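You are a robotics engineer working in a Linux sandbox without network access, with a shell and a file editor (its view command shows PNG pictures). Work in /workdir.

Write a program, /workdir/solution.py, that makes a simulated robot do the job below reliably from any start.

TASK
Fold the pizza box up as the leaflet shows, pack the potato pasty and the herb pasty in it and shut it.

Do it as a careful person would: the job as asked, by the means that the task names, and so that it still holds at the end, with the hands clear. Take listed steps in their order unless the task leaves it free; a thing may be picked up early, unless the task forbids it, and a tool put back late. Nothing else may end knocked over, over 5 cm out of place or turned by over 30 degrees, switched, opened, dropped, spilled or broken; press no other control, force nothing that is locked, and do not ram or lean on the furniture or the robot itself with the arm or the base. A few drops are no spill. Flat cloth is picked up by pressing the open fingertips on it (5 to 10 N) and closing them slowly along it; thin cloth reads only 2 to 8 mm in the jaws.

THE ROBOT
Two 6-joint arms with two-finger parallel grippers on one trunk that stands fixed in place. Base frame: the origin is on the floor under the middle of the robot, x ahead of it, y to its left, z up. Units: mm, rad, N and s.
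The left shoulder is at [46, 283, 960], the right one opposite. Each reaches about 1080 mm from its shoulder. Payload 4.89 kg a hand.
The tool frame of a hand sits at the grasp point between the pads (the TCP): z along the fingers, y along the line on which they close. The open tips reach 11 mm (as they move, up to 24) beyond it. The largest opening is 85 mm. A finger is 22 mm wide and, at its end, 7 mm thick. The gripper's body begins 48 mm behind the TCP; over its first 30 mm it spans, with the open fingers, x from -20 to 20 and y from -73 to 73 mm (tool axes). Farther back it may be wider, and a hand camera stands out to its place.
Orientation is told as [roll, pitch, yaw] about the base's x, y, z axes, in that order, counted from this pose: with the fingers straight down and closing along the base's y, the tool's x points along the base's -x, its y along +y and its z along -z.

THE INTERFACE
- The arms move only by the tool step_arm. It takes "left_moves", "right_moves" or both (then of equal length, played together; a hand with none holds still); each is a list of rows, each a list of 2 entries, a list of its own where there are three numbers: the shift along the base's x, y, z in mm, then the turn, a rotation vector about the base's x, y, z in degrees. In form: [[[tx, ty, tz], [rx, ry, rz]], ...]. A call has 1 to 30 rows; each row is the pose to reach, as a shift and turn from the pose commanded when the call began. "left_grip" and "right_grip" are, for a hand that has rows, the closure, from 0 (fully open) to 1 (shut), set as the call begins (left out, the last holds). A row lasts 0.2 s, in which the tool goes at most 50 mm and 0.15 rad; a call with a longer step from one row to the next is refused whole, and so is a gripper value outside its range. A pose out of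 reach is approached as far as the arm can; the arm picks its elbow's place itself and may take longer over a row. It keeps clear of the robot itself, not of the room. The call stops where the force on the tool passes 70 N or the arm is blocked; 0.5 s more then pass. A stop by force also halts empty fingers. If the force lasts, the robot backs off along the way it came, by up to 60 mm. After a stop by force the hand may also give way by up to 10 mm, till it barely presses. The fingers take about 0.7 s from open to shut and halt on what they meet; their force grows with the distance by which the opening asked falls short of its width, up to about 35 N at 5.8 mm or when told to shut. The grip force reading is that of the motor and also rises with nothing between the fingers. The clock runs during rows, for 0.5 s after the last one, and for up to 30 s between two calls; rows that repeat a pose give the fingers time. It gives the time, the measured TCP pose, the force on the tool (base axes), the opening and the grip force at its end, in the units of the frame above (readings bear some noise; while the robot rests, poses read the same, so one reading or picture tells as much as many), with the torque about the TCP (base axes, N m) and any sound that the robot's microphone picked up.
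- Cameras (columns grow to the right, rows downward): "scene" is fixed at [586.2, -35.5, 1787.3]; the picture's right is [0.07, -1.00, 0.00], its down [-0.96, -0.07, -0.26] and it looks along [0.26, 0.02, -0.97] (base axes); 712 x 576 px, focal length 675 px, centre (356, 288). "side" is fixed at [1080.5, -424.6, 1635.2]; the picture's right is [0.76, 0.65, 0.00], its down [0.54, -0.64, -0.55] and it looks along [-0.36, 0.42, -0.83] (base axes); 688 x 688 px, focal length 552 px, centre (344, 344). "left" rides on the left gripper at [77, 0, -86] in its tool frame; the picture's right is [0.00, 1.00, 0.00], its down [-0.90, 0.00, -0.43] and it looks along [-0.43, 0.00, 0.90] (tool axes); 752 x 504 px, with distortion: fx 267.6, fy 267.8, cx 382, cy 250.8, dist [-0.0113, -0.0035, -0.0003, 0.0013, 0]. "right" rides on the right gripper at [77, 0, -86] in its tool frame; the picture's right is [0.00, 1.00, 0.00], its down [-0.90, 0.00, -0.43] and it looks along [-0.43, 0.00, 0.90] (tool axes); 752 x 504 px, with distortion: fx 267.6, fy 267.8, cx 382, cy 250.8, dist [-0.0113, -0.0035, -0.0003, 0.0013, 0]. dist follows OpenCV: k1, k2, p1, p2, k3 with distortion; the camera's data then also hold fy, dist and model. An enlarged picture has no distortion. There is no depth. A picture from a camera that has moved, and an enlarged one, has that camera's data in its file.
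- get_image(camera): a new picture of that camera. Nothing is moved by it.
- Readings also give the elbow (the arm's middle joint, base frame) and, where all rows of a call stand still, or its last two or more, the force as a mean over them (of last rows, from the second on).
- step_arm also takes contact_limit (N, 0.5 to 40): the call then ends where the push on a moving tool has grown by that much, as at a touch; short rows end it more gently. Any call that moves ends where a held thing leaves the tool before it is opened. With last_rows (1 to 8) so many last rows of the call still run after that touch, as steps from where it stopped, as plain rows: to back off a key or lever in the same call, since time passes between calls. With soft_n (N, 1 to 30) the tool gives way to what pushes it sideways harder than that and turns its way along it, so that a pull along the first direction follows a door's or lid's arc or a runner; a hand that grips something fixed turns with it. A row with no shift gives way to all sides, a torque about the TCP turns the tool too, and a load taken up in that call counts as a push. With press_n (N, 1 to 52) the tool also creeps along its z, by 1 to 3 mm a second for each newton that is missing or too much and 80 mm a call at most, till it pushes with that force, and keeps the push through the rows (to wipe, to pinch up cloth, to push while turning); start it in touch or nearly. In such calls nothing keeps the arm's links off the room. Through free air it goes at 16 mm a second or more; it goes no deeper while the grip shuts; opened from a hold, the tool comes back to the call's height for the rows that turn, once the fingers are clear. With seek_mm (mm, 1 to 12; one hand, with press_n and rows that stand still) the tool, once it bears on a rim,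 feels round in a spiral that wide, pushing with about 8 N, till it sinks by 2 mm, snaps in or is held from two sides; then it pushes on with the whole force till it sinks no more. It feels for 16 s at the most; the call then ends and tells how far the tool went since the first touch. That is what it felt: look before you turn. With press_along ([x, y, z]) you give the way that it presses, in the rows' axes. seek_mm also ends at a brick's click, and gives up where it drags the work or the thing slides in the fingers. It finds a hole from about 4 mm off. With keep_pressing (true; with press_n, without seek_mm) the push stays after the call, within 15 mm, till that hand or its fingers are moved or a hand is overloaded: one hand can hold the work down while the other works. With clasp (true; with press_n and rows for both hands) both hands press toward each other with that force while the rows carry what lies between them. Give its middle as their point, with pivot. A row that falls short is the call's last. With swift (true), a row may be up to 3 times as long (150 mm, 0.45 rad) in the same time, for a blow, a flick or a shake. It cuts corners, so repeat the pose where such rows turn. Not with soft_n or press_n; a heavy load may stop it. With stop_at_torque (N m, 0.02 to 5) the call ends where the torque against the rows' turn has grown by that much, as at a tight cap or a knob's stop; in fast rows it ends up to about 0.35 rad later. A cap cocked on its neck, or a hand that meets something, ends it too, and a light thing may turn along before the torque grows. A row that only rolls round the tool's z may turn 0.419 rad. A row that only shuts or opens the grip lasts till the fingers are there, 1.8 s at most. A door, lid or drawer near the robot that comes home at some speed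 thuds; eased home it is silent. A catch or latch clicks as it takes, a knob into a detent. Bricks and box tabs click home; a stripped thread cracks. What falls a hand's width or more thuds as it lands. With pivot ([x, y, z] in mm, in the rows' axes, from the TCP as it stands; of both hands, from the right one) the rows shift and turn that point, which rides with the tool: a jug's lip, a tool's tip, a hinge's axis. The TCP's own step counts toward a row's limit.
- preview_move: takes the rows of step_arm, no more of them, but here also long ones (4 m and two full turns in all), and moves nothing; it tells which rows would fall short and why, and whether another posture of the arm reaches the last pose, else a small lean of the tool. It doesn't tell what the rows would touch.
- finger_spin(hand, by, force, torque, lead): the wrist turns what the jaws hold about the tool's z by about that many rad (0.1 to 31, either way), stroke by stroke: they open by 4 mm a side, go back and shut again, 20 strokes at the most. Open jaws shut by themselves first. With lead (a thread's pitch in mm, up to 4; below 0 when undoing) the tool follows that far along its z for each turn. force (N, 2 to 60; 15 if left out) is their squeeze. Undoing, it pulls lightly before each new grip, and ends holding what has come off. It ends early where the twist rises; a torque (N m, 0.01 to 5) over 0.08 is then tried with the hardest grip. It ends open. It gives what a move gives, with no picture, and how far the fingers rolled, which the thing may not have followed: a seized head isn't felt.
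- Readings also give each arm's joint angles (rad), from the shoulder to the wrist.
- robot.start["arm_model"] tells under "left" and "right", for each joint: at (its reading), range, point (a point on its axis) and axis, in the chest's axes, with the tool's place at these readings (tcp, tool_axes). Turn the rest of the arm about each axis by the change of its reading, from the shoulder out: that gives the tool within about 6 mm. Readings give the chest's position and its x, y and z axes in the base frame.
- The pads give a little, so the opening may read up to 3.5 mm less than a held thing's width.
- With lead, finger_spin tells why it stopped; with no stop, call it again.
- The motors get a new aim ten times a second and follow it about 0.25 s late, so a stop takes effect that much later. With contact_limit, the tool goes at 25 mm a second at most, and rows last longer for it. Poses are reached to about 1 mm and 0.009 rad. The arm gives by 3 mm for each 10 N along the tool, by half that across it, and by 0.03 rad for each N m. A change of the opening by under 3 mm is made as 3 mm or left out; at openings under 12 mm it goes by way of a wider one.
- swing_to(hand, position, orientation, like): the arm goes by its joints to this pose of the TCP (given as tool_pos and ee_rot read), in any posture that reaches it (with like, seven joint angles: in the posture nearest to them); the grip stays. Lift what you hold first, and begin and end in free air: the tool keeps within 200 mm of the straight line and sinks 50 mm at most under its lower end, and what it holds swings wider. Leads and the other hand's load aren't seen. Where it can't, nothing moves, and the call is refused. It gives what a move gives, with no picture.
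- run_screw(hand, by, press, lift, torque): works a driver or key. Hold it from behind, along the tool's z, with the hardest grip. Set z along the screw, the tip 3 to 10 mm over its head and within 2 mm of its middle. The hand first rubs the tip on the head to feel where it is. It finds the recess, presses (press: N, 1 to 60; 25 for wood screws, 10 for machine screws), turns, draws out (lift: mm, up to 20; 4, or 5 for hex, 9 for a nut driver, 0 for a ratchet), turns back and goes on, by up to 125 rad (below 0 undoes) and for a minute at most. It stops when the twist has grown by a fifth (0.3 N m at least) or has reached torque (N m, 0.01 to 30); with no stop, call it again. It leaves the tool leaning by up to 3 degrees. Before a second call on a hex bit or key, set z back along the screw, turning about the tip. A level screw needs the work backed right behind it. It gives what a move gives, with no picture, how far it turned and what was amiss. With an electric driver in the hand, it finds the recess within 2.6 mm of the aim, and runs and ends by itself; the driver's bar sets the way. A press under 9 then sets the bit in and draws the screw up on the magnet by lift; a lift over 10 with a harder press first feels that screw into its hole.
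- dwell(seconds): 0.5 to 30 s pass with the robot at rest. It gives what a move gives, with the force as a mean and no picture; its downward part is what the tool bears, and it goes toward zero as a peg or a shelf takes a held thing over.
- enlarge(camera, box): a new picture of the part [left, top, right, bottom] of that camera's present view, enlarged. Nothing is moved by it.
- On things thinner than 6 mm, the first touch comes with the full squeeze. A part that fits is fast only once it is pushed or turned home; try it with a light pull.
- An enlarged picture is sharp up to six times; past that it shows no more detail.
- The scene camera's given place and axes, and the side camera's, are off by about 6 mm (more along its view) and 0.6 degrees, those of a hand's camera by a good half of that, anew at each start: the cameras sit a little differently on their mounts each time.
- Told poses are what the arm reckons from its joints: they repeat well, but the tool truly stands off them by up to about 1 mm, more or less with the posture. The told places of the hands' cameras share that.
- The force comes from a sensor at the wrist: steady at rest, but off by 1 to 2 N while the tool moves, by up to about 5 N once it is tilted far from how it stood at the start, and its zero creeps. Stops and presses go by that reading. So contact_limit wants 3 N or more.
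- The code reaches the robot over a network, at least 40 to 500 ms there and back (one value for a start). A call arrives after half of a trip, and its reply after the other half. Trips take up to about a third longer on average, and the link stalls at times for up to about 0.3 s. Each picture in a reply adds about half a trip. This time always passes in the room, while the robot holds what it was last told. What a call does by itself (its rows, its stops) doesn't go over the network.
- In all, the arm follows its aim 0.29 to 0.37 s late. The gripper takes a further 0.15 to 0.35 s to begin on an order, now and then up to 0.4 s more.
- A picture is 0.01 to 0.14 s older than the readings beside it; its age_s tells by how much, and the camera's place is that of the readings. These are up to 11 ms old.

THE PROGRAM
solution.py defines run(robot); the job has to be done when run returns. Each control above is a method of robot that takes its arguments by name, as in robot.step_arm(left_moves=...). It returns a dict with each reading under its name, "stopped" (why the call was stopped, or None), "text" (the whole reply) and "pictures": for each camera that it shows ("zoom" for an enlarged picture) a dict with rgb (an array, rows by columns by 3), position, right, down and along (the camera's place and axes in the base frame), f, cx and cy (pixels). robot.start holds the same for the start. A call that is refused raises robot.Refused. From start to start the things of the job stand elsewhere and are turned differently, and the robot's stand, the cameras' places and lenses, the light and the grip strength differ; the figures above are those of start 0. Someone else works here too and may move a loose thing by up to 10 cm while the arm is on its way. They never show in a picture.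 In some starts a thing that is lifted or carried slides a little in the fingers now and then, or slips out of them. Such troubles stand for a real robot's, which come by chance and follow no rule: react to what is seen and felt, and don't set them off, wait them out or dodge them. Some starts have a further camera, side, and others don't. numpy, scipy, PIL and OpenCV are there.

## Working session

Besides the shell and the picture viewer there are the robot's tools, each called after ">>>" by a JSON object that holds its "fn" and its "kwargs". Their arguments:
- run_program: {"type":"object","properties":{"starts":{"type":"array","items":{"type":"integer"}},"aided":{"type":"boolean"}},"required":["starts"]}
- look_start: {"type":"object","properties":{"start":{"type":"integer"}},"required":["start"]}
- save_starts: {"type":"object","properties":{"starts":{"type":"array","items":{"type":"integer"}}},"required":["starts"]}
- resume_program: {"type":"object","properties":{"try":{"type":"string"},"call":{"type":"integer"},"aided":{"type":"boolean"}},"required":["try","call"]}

Start 0 reads:
t: 0.0
left_tool_pos: [556.8, 232.5, 1057.9]
left_ee_rot: [-0.002, 0.0, -0.002]
left_wrist_force: [0.0, 0.0, 0.0]
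left_wrist_torque: [0.0, 0.0, 0.0]
left_gripper_width: 85.3
left_grasp_force: 0.0
left_joint angles: [0.105, 0.073, 0.0, 1.714, 1.785, 1.569, 0.105]
left_elbow: [90.1, 410.1, 1383.9]
right_tool_pos: [558.9, -351.5, 1038.3]
right_ee_rot: [0.0, 0.0, 0.0]
right_wrist_force: [0.0, 0.0, 0.0]
right_wrist_torque: [0.0, 0.0, 0.0]
right_gripper_width: 85.3
right_grasp_force: 0.0
right_joint angles: [-0.133, 0.017, 0.0, 1.824, 1.841, 1.571, -0.133]
right_elbow: [67.9, -414.1, 1384.8]
chest position: [-0.2, 0.1, 960.0]
chest axes: [[1.0, 0.0, 0.0], [0.0, 1.0, 0.0], [0.0, 0.0, 1.0]]
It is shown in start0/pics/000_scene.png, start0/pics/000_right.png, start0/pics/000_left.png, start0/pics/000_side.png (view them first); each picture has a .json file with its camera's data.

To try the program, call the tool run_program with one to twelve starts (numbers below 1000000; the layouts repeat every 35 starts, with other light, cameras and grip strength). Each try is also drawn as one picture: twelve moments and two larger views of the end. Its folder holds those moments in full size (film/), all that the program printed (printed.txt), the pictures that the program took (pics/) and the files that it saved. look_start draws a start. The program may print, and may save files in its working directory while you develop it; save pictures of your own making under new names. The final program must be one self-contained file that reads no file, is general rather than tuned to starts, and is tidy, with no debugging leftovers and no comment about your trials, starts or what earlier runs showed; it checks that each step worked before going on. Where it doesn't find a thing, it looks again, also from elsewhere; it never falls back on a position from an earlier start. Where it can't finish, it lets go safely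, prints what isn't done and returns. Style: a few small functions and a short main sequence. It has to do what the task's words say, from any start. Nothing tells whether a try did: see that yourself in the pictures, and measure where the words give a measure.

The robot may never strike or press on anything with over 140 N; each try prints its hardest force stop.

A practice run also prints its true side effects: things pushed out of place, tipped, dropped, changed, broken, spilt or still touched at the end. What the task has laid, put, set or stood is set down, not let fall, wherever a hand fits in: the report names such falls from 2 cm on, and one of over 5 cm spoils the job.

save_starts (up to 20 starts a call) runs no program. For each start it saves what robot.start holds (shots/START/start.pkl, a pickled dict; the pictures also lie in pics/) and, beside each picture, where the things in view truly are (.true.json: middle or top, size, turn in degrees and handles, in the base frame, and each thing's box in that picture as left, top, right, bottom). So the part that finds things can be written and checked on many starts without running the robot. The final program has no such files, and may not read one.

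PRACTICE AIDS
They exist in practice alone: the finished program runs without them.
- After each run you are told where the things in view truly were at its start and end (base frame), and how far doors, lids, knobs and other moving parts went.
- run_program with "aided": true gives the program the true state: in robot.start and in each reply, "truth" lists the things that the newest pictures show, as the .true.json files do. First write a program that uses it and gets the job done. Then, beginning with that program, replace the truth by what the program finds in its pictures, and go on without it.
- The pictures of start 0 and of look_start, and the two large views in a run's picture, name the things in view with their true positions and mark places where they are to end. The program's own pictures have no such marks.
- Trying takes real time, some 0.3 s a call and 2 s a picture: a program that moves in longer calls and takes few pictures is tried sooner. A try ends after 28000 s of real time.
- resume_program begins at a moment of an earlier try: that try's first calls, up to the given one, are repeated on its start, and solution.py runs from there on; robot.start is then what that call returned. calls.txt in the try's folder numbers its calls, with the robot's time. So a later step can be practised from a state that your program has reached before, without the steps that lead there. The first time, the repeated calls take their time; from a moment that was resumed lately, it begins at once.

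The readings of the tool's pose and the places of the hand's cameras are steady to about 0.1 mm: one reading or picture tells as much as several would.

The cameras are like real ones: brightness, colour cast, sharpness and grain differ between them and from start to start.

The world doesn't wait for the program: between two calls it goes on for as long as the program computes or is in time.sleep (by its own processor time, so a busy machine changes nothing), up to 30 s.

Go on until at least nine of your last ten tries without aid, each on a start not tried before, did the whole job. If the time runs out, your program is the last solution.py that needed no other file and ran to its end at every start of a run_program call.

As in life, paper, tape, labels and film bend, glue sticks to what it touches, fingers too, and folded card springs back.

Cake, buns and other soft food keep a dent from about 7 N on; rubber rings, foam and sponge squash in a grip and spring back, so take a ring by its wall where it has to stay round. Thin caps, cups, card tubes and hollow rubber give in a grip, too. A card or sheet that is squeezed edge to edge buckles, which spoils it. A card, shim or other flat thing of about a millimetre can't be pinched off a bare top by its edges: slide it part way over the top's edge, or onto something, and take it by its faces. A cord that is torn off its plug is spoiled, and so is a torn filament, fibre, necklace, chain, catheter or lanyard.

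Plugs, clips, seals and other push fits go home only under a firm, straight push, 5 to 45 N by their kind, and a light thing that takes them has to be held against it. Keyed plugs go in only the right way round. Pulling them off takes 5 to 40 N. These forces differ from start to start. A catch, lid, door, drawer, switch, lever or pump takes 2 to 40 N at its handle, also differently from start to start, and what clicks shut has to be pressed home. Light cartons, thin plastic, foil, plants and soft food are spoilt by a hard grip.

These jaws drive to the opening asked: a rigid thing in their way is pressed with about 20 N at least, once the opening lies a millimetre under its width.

```bash
cd /workdir; ls -laR . | head -50; for f in start0/pics/*.json; do echo $f; cat $f; echo; done; nproc; free -g; python3 -V
```

```text
.:
total 16
drwxr-xr-x  4 agent agent 4096 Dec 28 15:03 .
drwxr-xr-x 22 root  root  4096 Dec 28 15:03 ..
drwxr-xr-x  2 agent agent 4096 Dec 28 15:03 pics
drwxr-xr-x  3 agent agent 4096 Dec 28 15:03 start0

./pics:
total 8
drwxr-xr-x 2 agent agent 4096 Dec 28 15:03 .
drwxr-xr-x 4 agent agent 4096 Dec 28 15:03 ..

./start0:
total 12
drwxr-xr-x 3 agent agent 4096 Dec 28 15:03 .
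drwxr-xr-x 4 agent agent 4096 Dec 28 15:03 ..
drwxr-xr-x 2 agent agent 4096 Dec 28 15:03 pics

./start0/pics:
total 2256
drwxr-xr-x 2 agent agent   4096 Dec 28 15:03 .
drwxr-xr-x 3 agent agent   4096 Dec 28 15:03 ..
-rw-r--r-- 1 agent agent    273 Jan  1  1970 000_left.json
-rw-r--r-- 1 agent agent 559616 Jan  1  1970 000_left.png
-rw-r--r-- 1 agent agent    271 Jan  1  1970 000_right.json
-rw-r--r-- 1 agent agent 431583 Jan  1  1970 000_right.png
-rw-r--r-- 1 agent agent    196 Jan  1  1970 000_scene.json
-rw-r--r-- 1 agent agent 612090 Jan  1  1970 000_scene.png
-rw-r--r-- 1 agent agent    197 Jan  1  1970 000_side.json
-rw-r--r-- 1 agent agent 672424 Jan  1  1970 000_side.png
start0/pics/000_left.json
{"position": [478.9, 232.8, 1144.6], "right": [0.0011, 1.0, -0.0003], "down": [0.903, -0.0008, 0.4295], "along": [0.4295, -0.0008, -0.903], "f": 267.6, "cx": 382.0, "cy": 250.8, "fy": 267.8, "dist": [-0.0113, -0.0035, -0.0003, 0.0013, 0], "model": "radial", "age_s": 0.124}
start0/pics/000_right.json
{"position": [482.1, -350.5, 1124.6], "right": [0.0, 1.0, 0.0011], "down": [0.9026, -0.0005, 0.4307], "along": [0.4307, 0.0011, -0.9026], "f": 267.6, "cx": 382.0, "cy": 250.8, "fy": 267.8, "dist": [-0.0113, -0.0035, -0.0003, 0.0013, 0], "model": "radial", "age_s": 0.112}
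start0/pics/000_scene.json
{"position": [586.2, -35.5, 1787.3], "right": [0.0707, -0.9975, 0.0], "down": [-0.9634, -0.0683, -0.2591], "along": [0.2585, 0.0183, -0.9658], "f": 674.6, "cx": 356.0, "cy": 288.0, "age_s": 0.121}
start0/pics/000_side.json
{"position": [1080.5, -424.6, 1635.2], "right": [0.7627, 0.6467, 0.0], "down": [0.5398, -0.6366, -0.5509], "along": [-0.3562, 0.4201, -0.8346], "f": 552.4, "cx": 344.0, "cy": 344.0, "age_s": 0.091}
2
               total        used        free      shared  buff/cache   available
Mem:               3           0           3           0           0           3
Swap:              0           0           0
Python 3.13.15
```

View /workdir/start0/pics/000_scene.png

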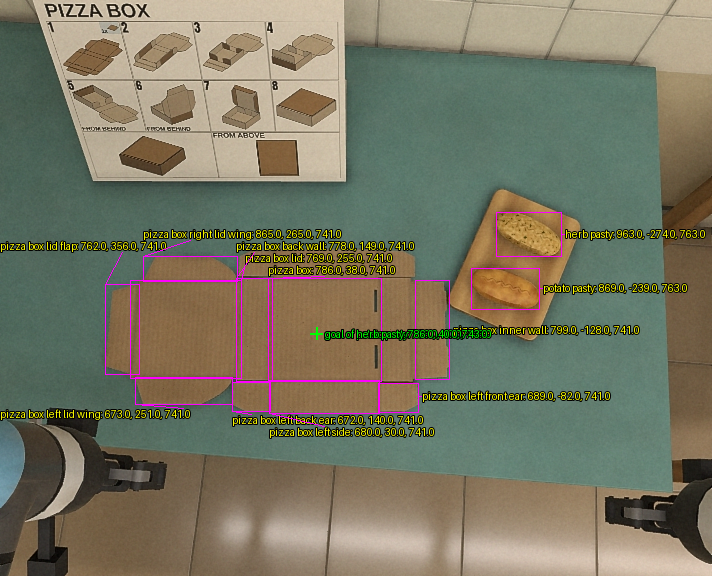

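View /workdir/start0/pics/000_side.png

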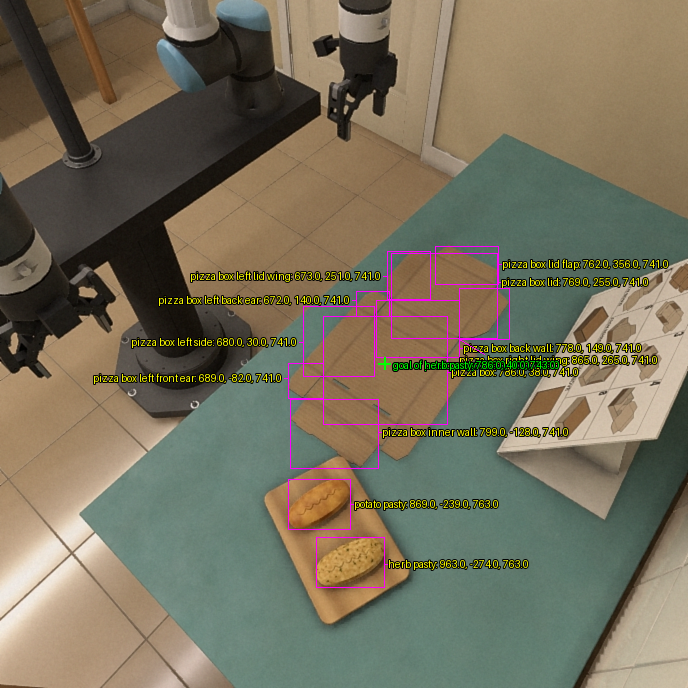

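View /workdir/start0/pics/000_left.png

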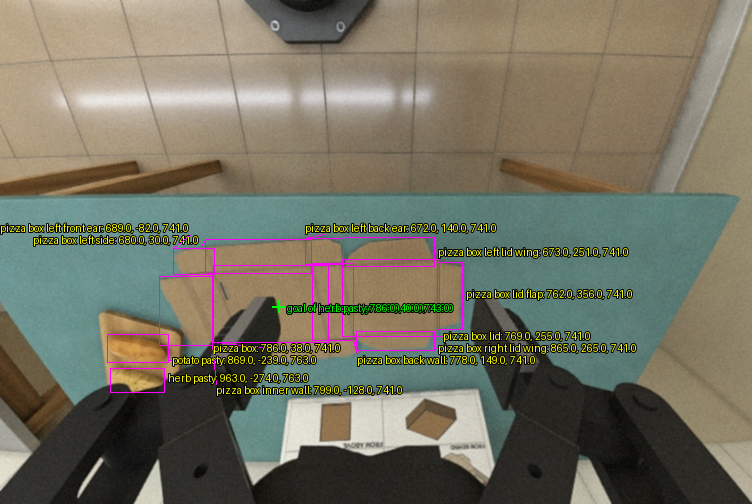

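View /workdir/start0/pics/000_right.png

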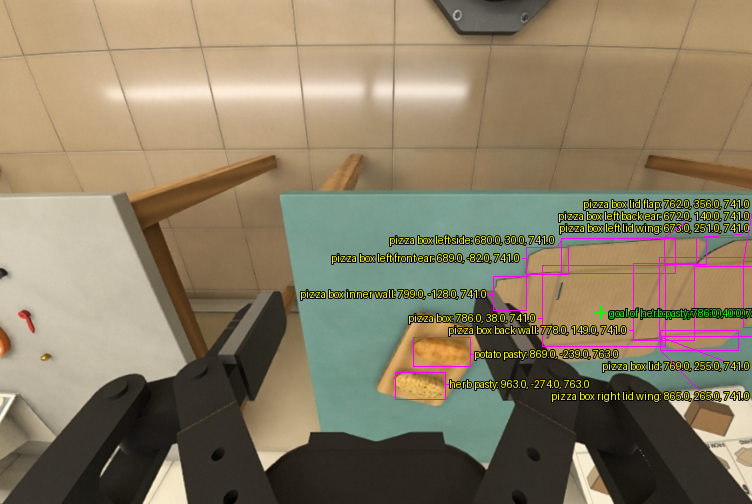

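>>> {"fn": "save_starts", "kwargs": {"starts": [0,1,2,3,4,5,6,7,8,9,10,11,12,13,14,15,16,17,18,19]}}

```text
shots/0: start.pkl, pics/000_scene.true.json, pics/000_right.true.json, pics/000_left.true.json, pics/000_side.true.json
shots/1: start.pkl, pics/000_scene.true.json, pics/000_right.true.json, pics/000_left.true.json, pics/000_side.true.json
shots/2: start.pkl, pics/000_scene.true.json, pics/000_right.true.json, pics/000_left.true.json, pics/000_side.true.json
shots/3: start.pkl, pics/000_scene.true.json, pics/000_right.true.json, pics/000_left.true.json, pics/000_side.true.json
shots/4: start.pkl, pics/000_scene.true.json, pics/000_right.true.json, pics/000_left.true.json, pics/000_side.true.json
shots/5: start.pkl, pics/000_scene.true.json, pics/000_right.true.json, pics/000_left.true.json, pics/000_side.true.json
shots/6: start.pkl, pics/000_scene.true.json, pics/000_right.true.json, pics/000_left.true.json, pics/000_side.true.json
shots/7: start.pkl, pics/000_scene.true.json, pics/000_right.true.json, pics/000_left.true.json, pics/000_side.true.json
shots/8: start.pkl, pics/000_scene.true.json, pics/000_right.true.json, pics/000_left.true.json, pics/000_side.true.json
shots/9: start.pkl, pics/000_scene.true.json, pics/000_right.true.json, pics/000_left.true.json, pics/000_side.true.json
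shots/10: start.pkl, pics/000_scene.true.json, pics/000_right.true.json, pics/000_left.true.json, pics/000_side.true.json
shots/11: start.pkl, pics/000_scene.true.json, pics/000_right.true.json, pics/000_left.true.json, pics/000_side.true.json
shots/12: start.pkl, pics/000_scene.true.json, pics/000_right.true.json, pics/000_left.true.json, pics/000_side.true.json
shots/13: start.pkl, pics/000_scene.true.json, pics/000_right.true.json, pics/000_left.true.json, pics/000_side.true.json
shots/14: start.pkl, pics/000_scene.true.json, pics/000_right.true.json, pics/000_left.true.json, pics/000_side.true.json
shots/15: start.pkl, pics/000_scene.true.json, pics/000_right.true.json, pics/000_left.true.json, pics/000_side.true.json
shots/16: start.pkl, pics/000_scene.true.json, pics/000_right.true.json, pics/000_left.true.json, pics/000_side.true.json
shots/17: start.pkl, pics/000_scene.true.json, pics/000_right.true.json, pics/000_left.true.json, pics/000_side.true.json
shots/18: start.pkl, pics/000_scene.true.json, pics/000_right.true.json, pics/000_left.true.json, pics/000_side.true.json
shots/19: start.pkl, pics/000_scene.true.json, pics/000_right.true.json, pics/000_left.true.json, pics/000_side.true.json
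```

```bash
cd /workdir; cat > solution.py <<'EOF'
import pickle
def run(robot):
    print({k:v for k,v in robot.start.items() if k not in('pictures',)})
    for b in ([40,0,200,90],[190,0,350,90],[50,70,210,185],[190,70,350,185],[90,10,130,45],[230,240,460,420],[95,240,290,420],[350,260,460,390]):
        r=robot.enlarge(camera='scene',box=b)
    print(r['text'])
EOF
```

```text
(no output)
```

>>> {"fn": "run_program", "kwargs": {"starts": [0], "aided": true}}

```text
start 0: the program ran to its end; ended at 1 s after 8 calls; force stops 0; side effects: none; picture: runs/002_start0/film.png
truly, at the start (base frame, mm): pizza box middle [786.0, 38.0, 741.0], turned 4.0 degrees; potato pasty middle [869.0, -239.0, 763.0], turned -105.0 degrees; pizza box inside top [786.0, 40.0, 743.0], turned 4.0 degrees; herb pasty middle [963.0, -274.0, 763.0], turned -114.0 degrees; pizza box left lid wing middle [673.0, 251.0, 741.0], turned to 0.0 degrees (shut 90.0, open 0.0); pizza box left back ear middle [672.0, 140.0, 741.0], turned to 0.0 degrees (shut 90.0, open 0.0); pizza box lid middle [769.0, 255.0, 741.0], turned to 0.0 degrees (shut 90.0, open 0.0); pizza box back wall middle [778.0, 149.0, 741.0], turned to -0.0 degrees (shut 90.0, open 0.0); pizza box left side middle [680.0, 30.0, 741.0], turned to 0.0 degrees (shut 90.0, open 0.0); pizza box lid flap middle [762.0, 356.0, 741.0], turned to 0.0 degrees (shut 90.0, open 0.0); pizza box left front ear middle [689.0, -82.0, 741.0], turned to -0.0 degrees (shut 90.0, open 0.0); pizza box inner wall middle [799.0, -128.0, 741.0], turned to 0.0 degrees (shut 90.0, open 0.0); pizza box right lid wing middle [865.0, 265.0, 741.0], turned to 0.0 degrees (shut 90.0, open 0.0)
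truly, at the end (base frame, mm): pizza box middle [786.0, 38.0, 741.0], turned 4.0 degrees; potato pasty middle [869.0, -239.0, 763.0], turned -105.0 degrees; pizza box inside top [786.0, 40.0, 743.0], turned 4.0 degrees; herb pasty middle [963.0, -274.0, 763.0], turned -114.0 degrees; pizza box left lid wing middle [673.0, 251.0, 741.0], turned to 0.0 degrees (shut 90.0, open 0.0); pizza box left back ear middle [672.0, 140.0, 741.0], turned to 0.0 degrees (shut 90.0, open 0.0); pizza box lid middle [769.0, 255.0, 741.0], turned to 0.0 degrees (shut 90.0, open 0.0); pizza box back wall middle [778.0, 149.0, 741.0], turned to -0.0 degrees (shut 90.0, open 0.0); pizza box left side middle [680.0, 30.0, 741.0], turned to 0.0 degrees (shut 90.0, open 0.0); pizza box lid flap middle [762.0, 356.0, 741.0], turned to 0.0 degrees (shut 90.0, open 0.0); pizza box left front ear middle [689.0, -82.0, 741.0], turned to -0.0 degrees (shut 90.0, open 0.0); pizza box inner wall middle [799.0, -128.0, 741.0], turned to 0.0 degrees (shut 90.0, open 0.0); pizza box right lid wing middle [865.0, 265.0, 741.0], turned to 0.0 degrees (shut 90.0, open 0.0)
truly, parts that move: pizza box left lid wing turns from 90 (shut) to 0 (open) degrees: 0 at the start, 0 to 0 on the way, 0 at the end; pizza box left back ear turns from 90 (shut) to 0 (open) degrees: 0 at the start, 0 to 0 on the way, 0 at the end; pizza box lid turns from 90 (shut) to 0 (open) degrees: 0 at the start, 0 to 0 on the way, 0 at the end; pizza box back wall turns from 90 (shut) to 0 (open) degrees: -0 at the start, -0 to -0 on the way, -0 at the end; pizza box left side turns from 90 (shut) to 0 (open) degrees: 0 at the start, 0 to 0 on the way, 0 at the end; pizza box lid flap turns from 90 (shut) to 0 (open) degrees: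 0 at the start, 0 to 0 on the way, 0 at the end; pizza box left front ear turns from 90 (shut) to 0 (open) degrees: -0 at the start, -0 to -0 on the way, -0 at the end; pizza box inner wall turns from 90 (shut) to 0 (open) degrees: 0 at the start, 0 to 0 on the way, 0 at the end
8, 1.0, 0.0], 'pivot': [705.0, 32.0, 741.0], 'now': 0.0, 'shut_open': [90.0, 0.0]}, {'name': 'pizza box lid flap', 'centre': [762.0, 356.0, 741.0], 'handles': [[761.0, 369.0, 741.0]], 'moves': 'turns', 'axis': [1.0, 0.08, 0.0], 'pivot': [763.0, 336.0, 741.0], 'now': 0.0, 'shut_open': [90.0, 0.0]}, {'name': 'pizza box left front ear', 'centre': [689.0, -82.0, 741.0], 'handles': [[701.0, -104.0, 741.0]], 'moves': 'turns', 'axis': [-1.0, -0.08, 0.0], 'pivot': [686.0, -53.0, 741.0], 'now': -0.0, 'shut_open': [90.0, 0.0]}, {'name': 'pizza box inner wall', 'centre': [799.0, -128.0, 741.0], 'handles': [[800.0, -144.0, 741.0]], 'moves': 'turns', 'axis': [-1.0, -0.08, 0.0], 'pivot': [797.0, -104.0, 741.0], 'now': 0.0, 'shut_open': [90.0, 0.0]}, {'name': 'pizza box right lid wing', 'centre': [865.0, 265.0, 741.0], 'handles': [[878.0, 278.0, 741.0]], 'moves': 'turns', 'axis': [0.08, -1.0, 0.0], 'pivot': [846.0, 261.0, 741.0], 'now': 0.0, 'shut_open': [90.0, 0.0]}], 'arm_model': {'left': {'at': [0.10524, 0.07243, 0.0, 1.71374, 1.786, 1.56905, 0.1042], 'range': [[-2.96706, 2.96706], [-1.65806, 1.95477], [0.0, 0.0], [0.03491, 2.86234], [-1.15192, 4.76475], [-2.96706, 2.96706], [-3.05433, 3.05433]], 'point': [[60.0, 420.0, 0.0], [45.5, 282.8, 0.0], [45.5, 282.8, 0.0], [89.9, 409.8, 423.9], [470.7, 369.6, 340.1], [457.3, 243.3, 340.1], [556.7, 232.6, 240.1]], 'axis': [[0.0, 0.0, -1.0], [0.105, 0.9945, 0.0], [0.0, 0.0, 0.0], [0.105, 0.9945, 0.0], [-0.105, -0.9945, 0.0], [0.9945, -0.105, -0.0003], [0.0005, 0.0017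, 1.0]], 'slides': [False, False, False, False, False, False, False], 'tcp': [556.7, 232.4, 98.0], 'tool_axes': [[-1.0, 0.001, 0.0005], [0.001, 1.0, -0.0017], [-0.0005, -0.0017, -1.0]]}, 'right': {'at': [-0.13299, 0.01728, 0.0, 1.82369, 1.84167, 1.5708, -0.13317], 'range': [[-2.96706, 2.96706], [-1.65806, 1.95477], [0.0, 0.0], [0.03491, 2.86234], [-1.15192, 4.76475], [-2.96706, 2.96706], [-3.05433, 3.05433]], 'point': [[60.0, -420.0, 0.0], [78.3, -283.2, 0.0], [78.3, -283.2, 0.0], [68.2, -414.0, 424.9], [442.7, -464.1, 320.3], [459.5, -338.2, 320.3], [558.7, -351.5, 220.4]], 'axis': [[0.0, 0.0, 1.0], [0.1325, 0.9912, 0.0], [0.0, 0.0, 0.0], [0.1325, 0.9912, 0.0], [-0.1325, -0.9912, 0.0], [-0.9912, 0.1325, -0.0008], [0.0007, -0.0002, -1.0]], 'slides': [False, False, False, False, False, False, False], 'tcp': [558.8, -351.5, 78.4], 'tool_axes': [[-1.0, -0.0002, -0.0007], [-0.0002, 1.0, -0.0002], [0.0007, -0.0002, -1.0]]}}}
4.43 times; it has an f, cx and cy of its own
```

```bash
cd /workdir; ls runs/* runs/*/pics; cat shots/0/pics/000_scene.true.json | python3 -c "
import json,sys
for t in json.load(sys.stdin): print(t)"
```

```text
runs/002_start0:
calls.txt
film
film.png
pics
printed.txt
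solution.py

runs/002_start0/pics:
000_left.json
000_left.png
000_right.json
000_right.png
000_scene.json
000_scene.png
000_side.json
000_side.png
001_zoom.json
001_zoom.png
002_zoom.json
002_zoom.png
003_zoom.json
003_zoom.png
004_zoom.json
004_zoom.png
005_zoom.json
005_zoom.png
006_zoom.json
006_zoom.png
007_zoom.json
007_zoom.png
008_zoom.json
008_zoom.png
time_s
things
```

```bash
cd /workdir; python3 -c "
import json,sys
seen=set()
for c in ['scene','side','left','right']:
  for t in json.load(open(f'shots/0/pics/000_{c}.true.json'))['things']:
    if t['name'] not in seen: print(t); seen.add(t['name'])"
python3 -c "
from PIL import Image
import glob
ims=[Image.open(f'shots/{i}/pics/000_scene.png') for i in range(20)]
print([i.size for i in ims])
W=Image.new('RGB',(5*400,4*324))
for k,i in enumerate(ims): W.paste(i.resize((400,324)),(k%5*400,k//5*324))
W.save('pics/all.png')
"
```

```text
{'name': 'pizza box', 'centre': [786.0, 38.0, 741.0], 'size': [163.0, 173.0, 3.0], 'yaw': 4.0, 'tilt': 0, 'foot_top_z': [740.0, 743.0], 'box': [268, 278, 381, 381]}
{'name': 'potato pasty', 'centre': [869.0, -239.0, 763.0], 'size': [109.0, 52.0, 22.0], 'yaw': -105.0, 'tilt': 0, 'foot_top_z': [752.0, 773.0], 'box': [471, 268, 539, 309]}
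{'name': 'pizza box inside', 'top': [786.0, 40.0, 743.0], 'size': [136.0, 136.0], 'yaw': 4.0}
{'name': 'herb pasty', 'centre': [963.0, -274.0, 763.0], 'size': [109.0, 52.0, 22.0], 'yaw': -114.0, 'tilt': 0, 'foot_top_z': [752.0, 773.0], 'box': [496, 212, 561, 256]}
{'name': 'pizza box left lid wing', 'centre': [673.0, 251.0, 741.0], 'handles': [[659.0, 261.0, 741.0]], 'moves': 'turns', 'axis': [-0.08, 1.0, 0.0], 'pivot': [693.0, 249.0, 741.0], 'now': 0.0, 'shut_open': [90.0, 0.0], 'box': [135, 377, 232, 404]}
{'name': 'pizza box left back ear', 'centre': [672.0, 140.0, 741.0], 'handles': [[680.0, 162.0, 741.0]], 'moves': 'turns', 'axis': [1.0, 0.08, 0.0], 'pivot': [673.0, 113.0, 741.0], 'now': 0.0, 'shut_open': [90.0, 0.0], 'box': [232, 382, 270, 411]}
{'name': 'pizza box lid', 'centre': [769.0, 255.0, 741.0], 'moves': 'turns', 'axis': [1.0, 0.08, 0.0], 'pivot': [776.0, 173.0, 741.0], 'now': 0.0, 'shut_open': [90.0, 0.0], 'box': [130, 280, 241, 378]}
{'name': 'pizza box back wall', 'centre': [778.0, 149.0, 741.0], 'moves': 'turns', 'axis': [1.0, 0.08, 0.0], 'pivot': [779.0, 124.0, 741.0], 'now': -0.0, 'shut_open': [90.0, 0.0], 'box': [236, 278, 272, 381]}
{'name': 'pizza box left side', 'centre': [680.0, 30.0, 741.0], 'moves': 'turns', 'axis': [-0.08, 1.0, 0.0], 'pivot': [705.0, 32.0, 741.0], 'now': 0.0, 'shut_open': [90.0, 0.0], 'box': [269, 380, 379, 413]}
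{'name': 'pizza box lid flap', 'centre': [762.0, 356.0, 741.0], 'handles': [[761.0, 369.0, 741.0]], 'moves': 'turns', 'axis': [1.0, 0.08, 0.0], 'pivot': [763.0, 336.0, 741.0], 'now': 0.0, 'shut_open': [90.0, 0.0], 'box': [105, 284, 139, 374]}
{'name': 'pizza box left front ear', 'centre': [689.0, -82.0, 741.0], 'handles': [[701.0, -104.0, 741.0]], 'moves': 'turns', 'axis': [-1.0, -0.08, 0.0], 'pivot': [686.0, -53.0, 741.0], 'now': -0.0, 'shut_open': [90.0, 0.0], 'box': [378, 383, 418, 412]}
{'name': 'pizza box inner wall', 'centre': [799.0, -128.0, 741.0], 'handles': [[800.0, -144.0, 741.0]], 'moves': 'turns', 'axis': [-1.0, -0.08, 0.0], 'pivot': [797.0, -104.0, 741.0], 'now': 0.0, 'shut_open': [90.0, 0.0], 'box': [415, 280, 449, 379]}
{'name': 'pizza box right lid wing', 'centre': [865.0, 265.0, 741.0], 'handles': [[878.0, 278.0, 741.0]], 'moves': 'turns', 'axis': [0.08, -1.0, 0.0], 'pivot': [846.0, 261.0, 741.0], 'now': 0.0, 'shut_open': [90.0, 0.0], 'box': [143, 256, 237, 281]}
[(712, 576), (712, 576), (712, 576), (712, 576), (712, 576), (712, 576), (712, 576), (712, 576), (712, 576), (712, 576), (712, 576), (712, 576), (712, 576), (712, 576), (712, 576), (712, 576), (712, 576), (712, 576), (712, 576), (712, 576)]
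```

View /workdir/runs/002_start0/pics/001_zoom.png

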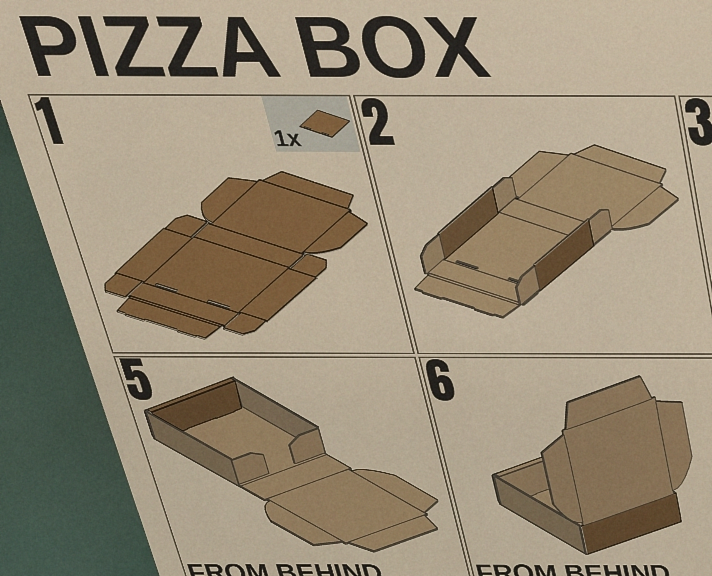

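View /workdir/runs/002_start0/pics/002_zoom.png

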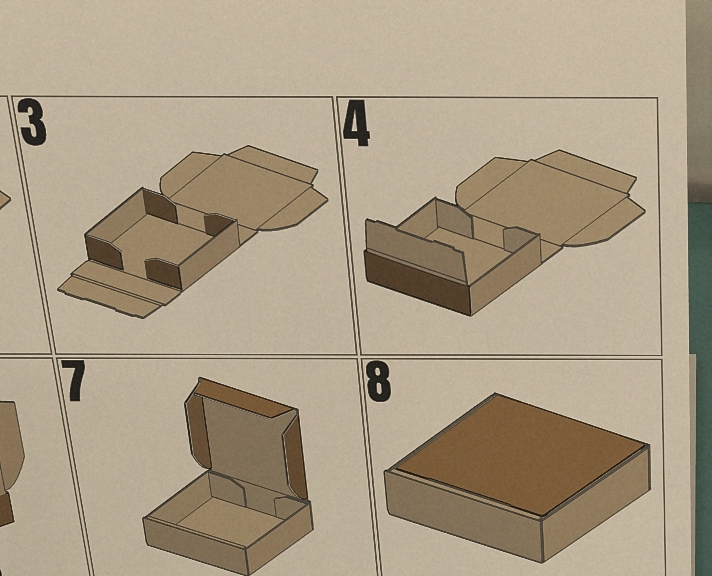

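View /workdir/runs/002_start0/pics/003_zoom.png

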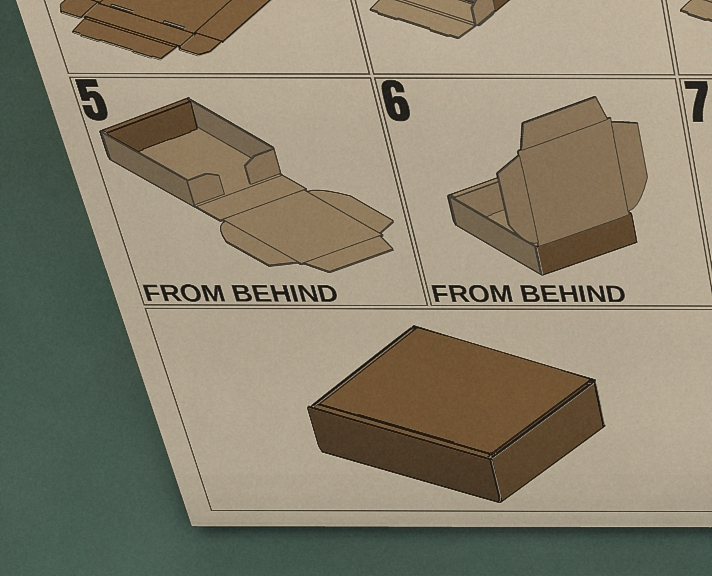

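View /workdir/runs/002_start0/pics/004_zoom.png

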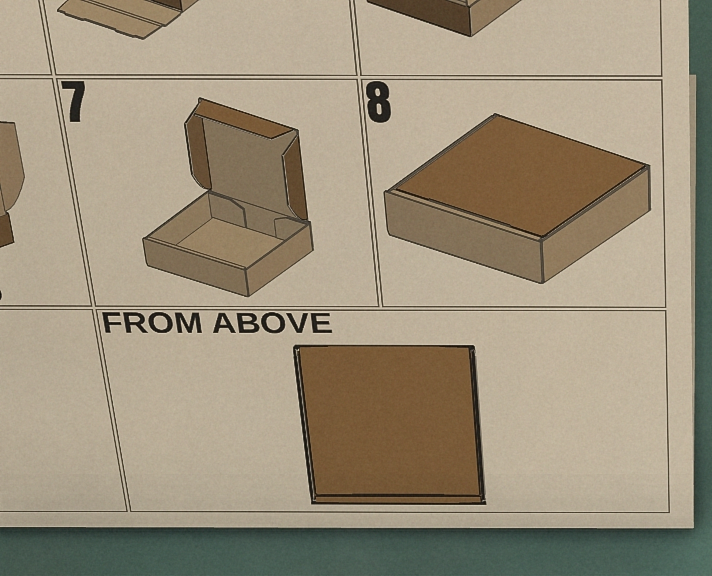

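View /workdir/pics/all.png

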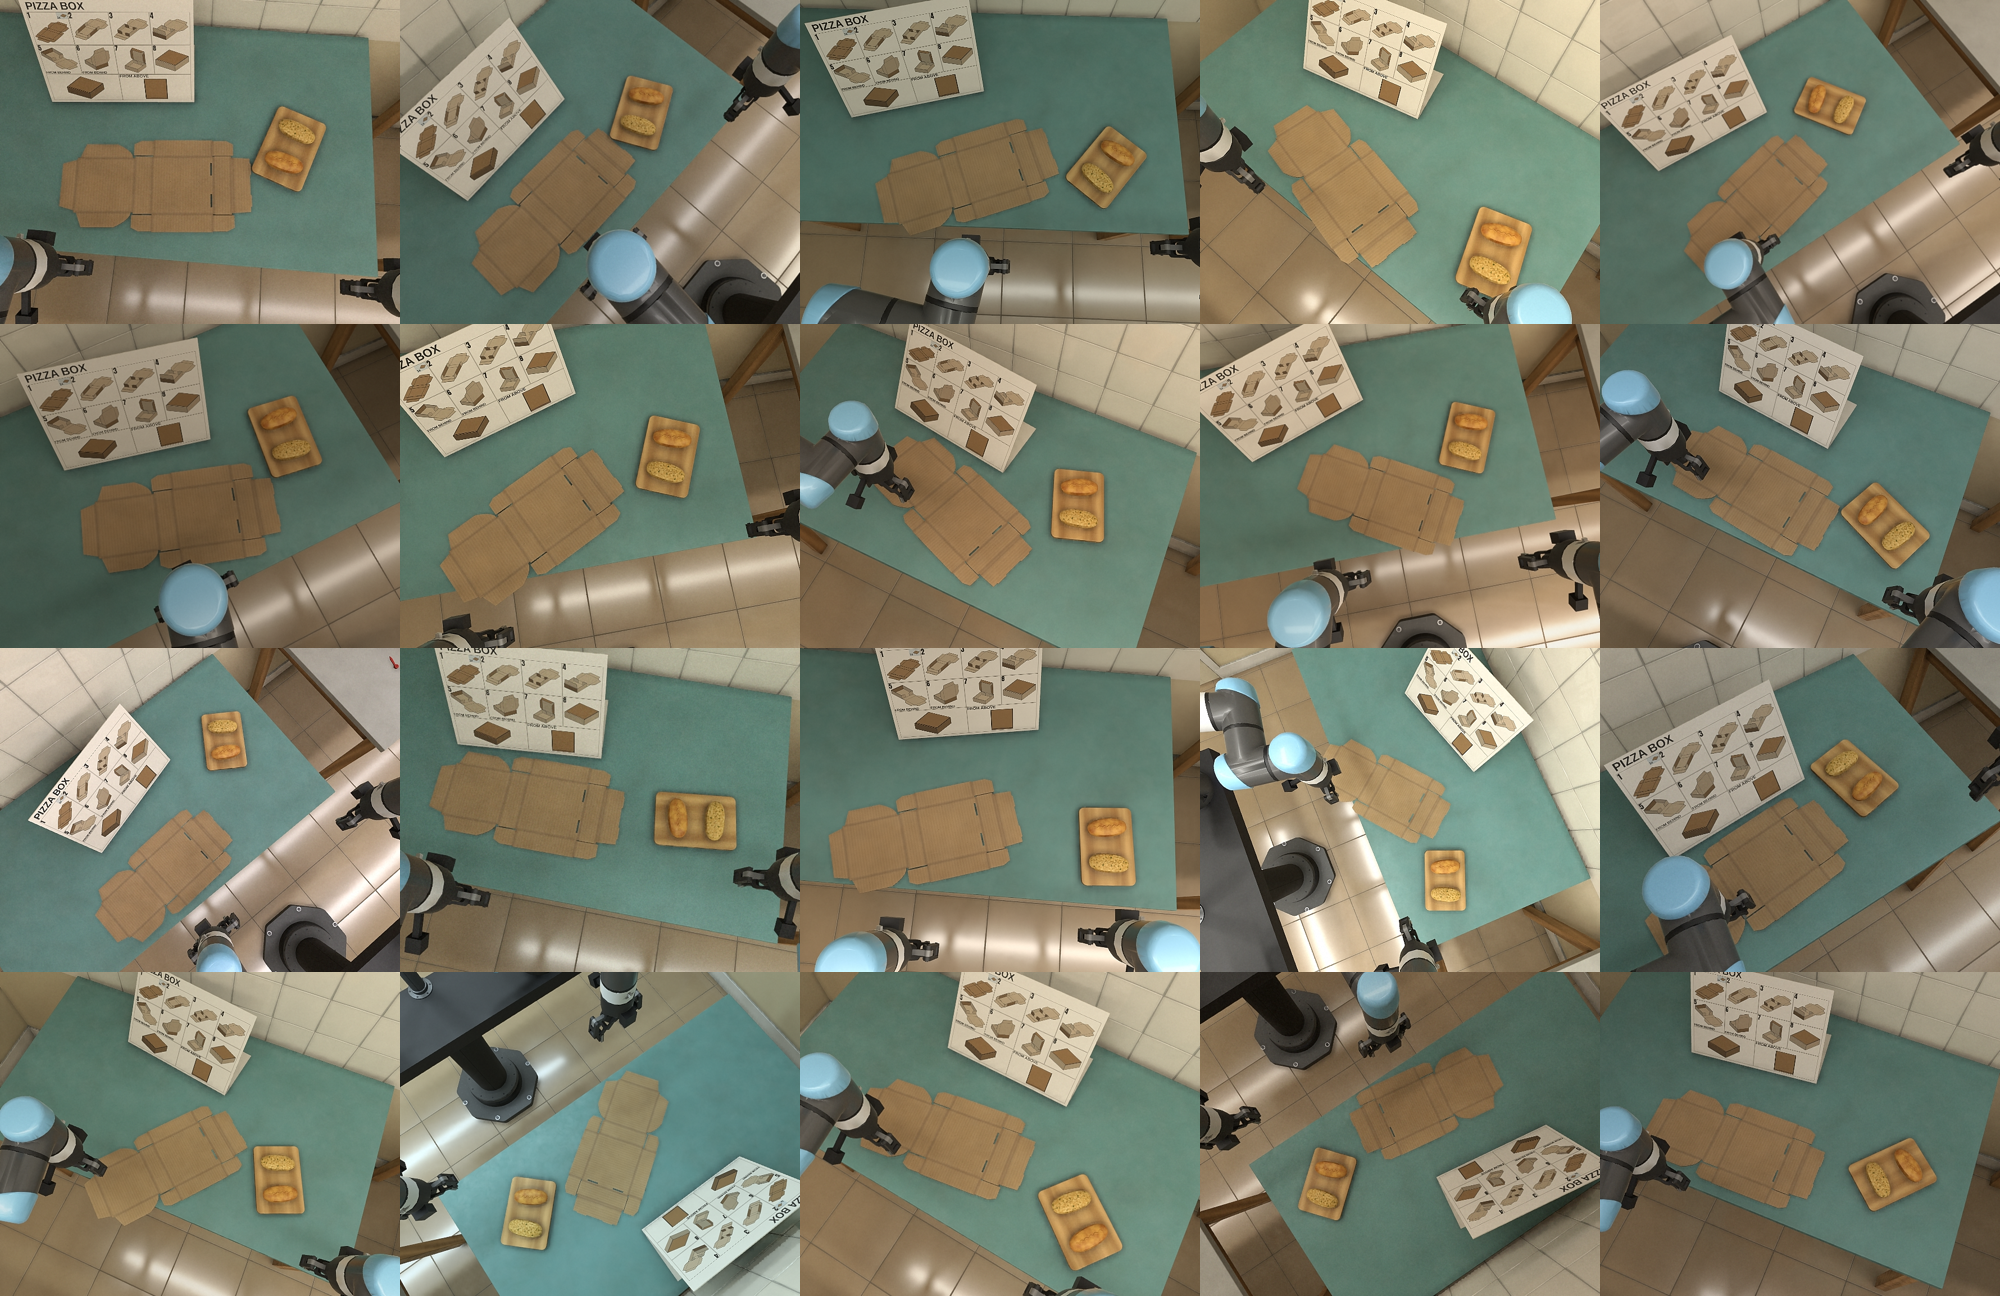

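```bash
cd /workdir
python3 -c "
import json,sys,pickle,numpy as np
for s in range(20):
  seen={}
  st=pickle.load(open(f'shots/{s}/start.pkl','rb'))
  for c in ['scene','side','left','right']:
    for t in json.load(open(f'shots/{s}/pics/000_{c}.true.json'))['things']:
      seen[t['name']]=t
  b=seen['pizza box']; p=seen['potato pasty']; h=seen['herb pasty']
  print(s,b['centre'],b['size'],b['yaw'],b['foot_top_z'],'|',p['centre'],p['size'],p['yaw'],'|',h['centre'],h['size'],h['yaw'],st['chest position'], len(seen))
print(st.keys())
"

```

```text
0 [786.0, 38.0, 741.0] [163.0, 173.0, 3.0] 4.0 [740.0, 743.0] | [869.0, -239.0, 763.0] [109.0, 52.0, 22.0] -105.0 | [963.0, -274.0, 763.0] [109.0, 52.0, 22.0] -114.0 [-0.2, 0.1, 960.0] 13
1 [779.0, 158.0, 741.0] [163.0, 173.0, 3.0] 0.0 [740.0, 743.0] | [814.0, -204.0, 763.0] [109.0, 52.0, 22.0] 32.0 | [769.0, -115.0, 763.0] [109.0, 52.0, 22.0] 23.0 [-0.1, 0.0, 959.7] 14
2 [802.0, 175.0, 741.0] [163.0, 173.0, 3.0] 20.0 [740.0, 743.0] | [861.0, -200.0, 763.0] [109.0, 52.0, 22.0] 56.0 | [782.0, -138.0, 763.0] [109.0, 52.0, 22.0] 47.0 [-0.0, 0.1, 960.1] 15
3 [753.0, 183.0, 741.0] [163.0, 173.0, 3.0] -14.0 [740.0, 743.0] | [913.0, -200.0, 763.0] [109.0, 52.0, 22.0] 110.0 | [816.0, -227.0, 763.0] [109.0, 52.0, 22.0] 101.0 [-0.0, -0.0, 959.9] 16
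4 [796.0, 174.0, 741.0] [163.0, 173.0, 3.0] 13.0 [740.0, 743.0] | [979.0, -122.0, 763.0] [109.0, 52.0, 22.0] 129.0 | [896.0, -178.0, 763.0] [109.0, 52.0, 22.0] 120.0 [0.2, 0.0, 960.2] 16
5 [777.0, 70.0, 741.0] [163.0, 173.0, 3.0] -17.0 [740.0, 743.0] | [935.0, -233.0, 763.0] [109.0, 52.0, 22.0] 87.0 | [836.0, -220.0, 763.0] [109.0, 52.0, 22.0] 78.0 [0.1, -0.0, 960.0] 14
6 [803.0, 95.0, 741.0] [163.0, 173.0, 3.0] 27.0 [740.0, 743.0] | [945.0, -269.0, 763.0] [109.0, 52.0, 22.0] 72.0 | [852.0, -230.0, 763.0] [109.0, 52.0, 22.0] 63.0 [-0.0, -0.1, 959.9] 13
7 [785.0, 49.0, 741.0] [163.0, 173.0, 3.0] -20.0 [740.0, 743.0] | [1017.0, -207.0, 763.0] [109.0, 52.0, 22.0] 114.0 | [923.0, -240.0, 763.0] [109.0, 52.0, 22.0] 105.0 [0.0, 0.0, 960.1] 16
8 [769.0, -17.0, 741.0] [163.0, 173.0, 3.0] -29.0 [740.0, 743.0] | [994.0, -292.0, 763.0] [109.0, 52.0, 22.0] 71.0 | [902.0, -251.0, 763.0] [109.0, 52.0, 22.0] 62.0 [-0.1, -0.1, 960.1] 14
9 [731.0, -38.0, 741.0] [163.0, 173.0, 3.0] -5.0 [740.0, 743.0] | [815.0, -323.0, 763.0] [109.0, 52.0, 22.0] 161.0 | [775.0, -415.0, 763.0] [109.0, 52.0, 22.0] 152.0 [-0.0, -0.1, 960.0] 16
10 [793.0, 204.0, 741.0] [163.0, 173.0, 3.0] 4.0 [740.0, 743.0] | [997.0, -175.0, 763.0] [109.0, 52.0, 22.0] -118.0 | [1081.0, -229.0, 763.0] [109.0, 52.0, 22.0] -127.0 [-0.0, 0.1, 960.0] 16
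11 [830.0, 186.0, 741.0] [163.0, 173.0, 3.0] 0.0 [740.0, 743.0] | [854.0, -156.0, 763.0] [109.0, 52.0, 22.0] -169.0 | [865.0, -256.0, 763.0] [109.0, 52.0, 22.0] -178.0 [-0.0, 0.1, 960.0] 11
12 [852.0, 187.0, 741.0] [163.0, 173.0, 3.0] 17.0 [740.0, 743.0] | [892.0, -249.0, 763.0] [109.0, 52.0, 22.0] 99.0 | [792.0, -256.0, 763.0] [109.0, 52.0, 22.0] 90.0 [-0.1, 0.0, 959.9] 11
13 [750.0, 110.0, 741.0] [163.0, 173.0, 3.0] 39.0 [740.0, 743.0] | [811.0, -197.0, 763.0] [109.0, 52.0, 22.0] 162.0 | [772.0, -289.0, 763.0] [109.0, 52.0, 22.0] 153.0 [-0.1, 0.1, 960.0] 16
14 [804.0, 46.0, 741.0] [163.0, 173.0, 3.0] 5.0 [740.0, 743.0] | [848.0, -280.0, 763.0] [109.0, 52.0, 22.0] -75.0 | [947.0, -262.0, 763.0] [109.0, 52.0, 22.0] -84.0 [0.0, 0.2, 960.1] 16
15 [828.0, 238.0, 741.0] [163.0, 173.0, 3.0] 50.0 [740.0, 743.0] | [817.0, -87.0, 763.0] [109.0, 52.0, 22.0] -62.0 | [909.0, -48.0, 763.0] [109.0, 52.0, 22.0] -71.0 [-0.0, 0.0, 960.0] 15
16 [843.0, 187.0, 741.0] [163.0, 173.0, 3.0] 35.0 [740.0, 743.0] | [772.0, -97.0, 763.0] [109.0, 52.0, 22.0] -129.0 | [844.0, -167.0, 763.0] [109.0, 52.0, 22.0] -138.0 [-0.0, 0.2, 959.9] 14
17 [803.0, 240.0, 741.0] [163.0, 173.0, 3.0] 9.0 [740.0, 743.0] | [735.0, -180.0, 763.0] [109.0, 52.0, 22.0] -33.0 | [796.0, -101.0, 763.0] [109.0, 52.0, 22.0] -42.0 [-0.1, 0.1, 959.8] 16
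18 [831.0, 213.0, 741.0] [163.0, 173.0, 3.0] -9.0 [740.0, 743.0] | [855.0, -117.0, 763.0] [109.0, 52.0, 22.0] -135.0 | [919.0, -193.0, 763.0] [109.0, 52.0, 22.0] -144.0 [-0.1, -0.2, 960.1] 16
19 [742.0, 262.0, 741.0] [163.0, 173.0, 3.0] 1.0 [740.0, 743.0] | [868.0, -164.0, 763.0] [109.0, 52.0, 22.0] 52.0 | [795.0, -96.0, 763.0] [109.0, 52.0, 22.0] 43.0 [0.1, -0.2, 960.0] 15
dict_keys(['stopped', 'text', 't', 'left_tool_pos', 'left_ee_rot', 'left_wrist_force', 'left_wrist_torque', 'left_gripper_width', 'left_grasp_force', 'left_joint angles', 'left_elbow', 'right_tool_pos', 'right_ee_rot', 'right_wrist_force', 'right_wrist_torque', 'right_gripper_width', 'right_grasp_force', 'right_joint angles', 'right_elbow', 'chest position', 'chest axes', 'pictures', 'arm_model'])
```

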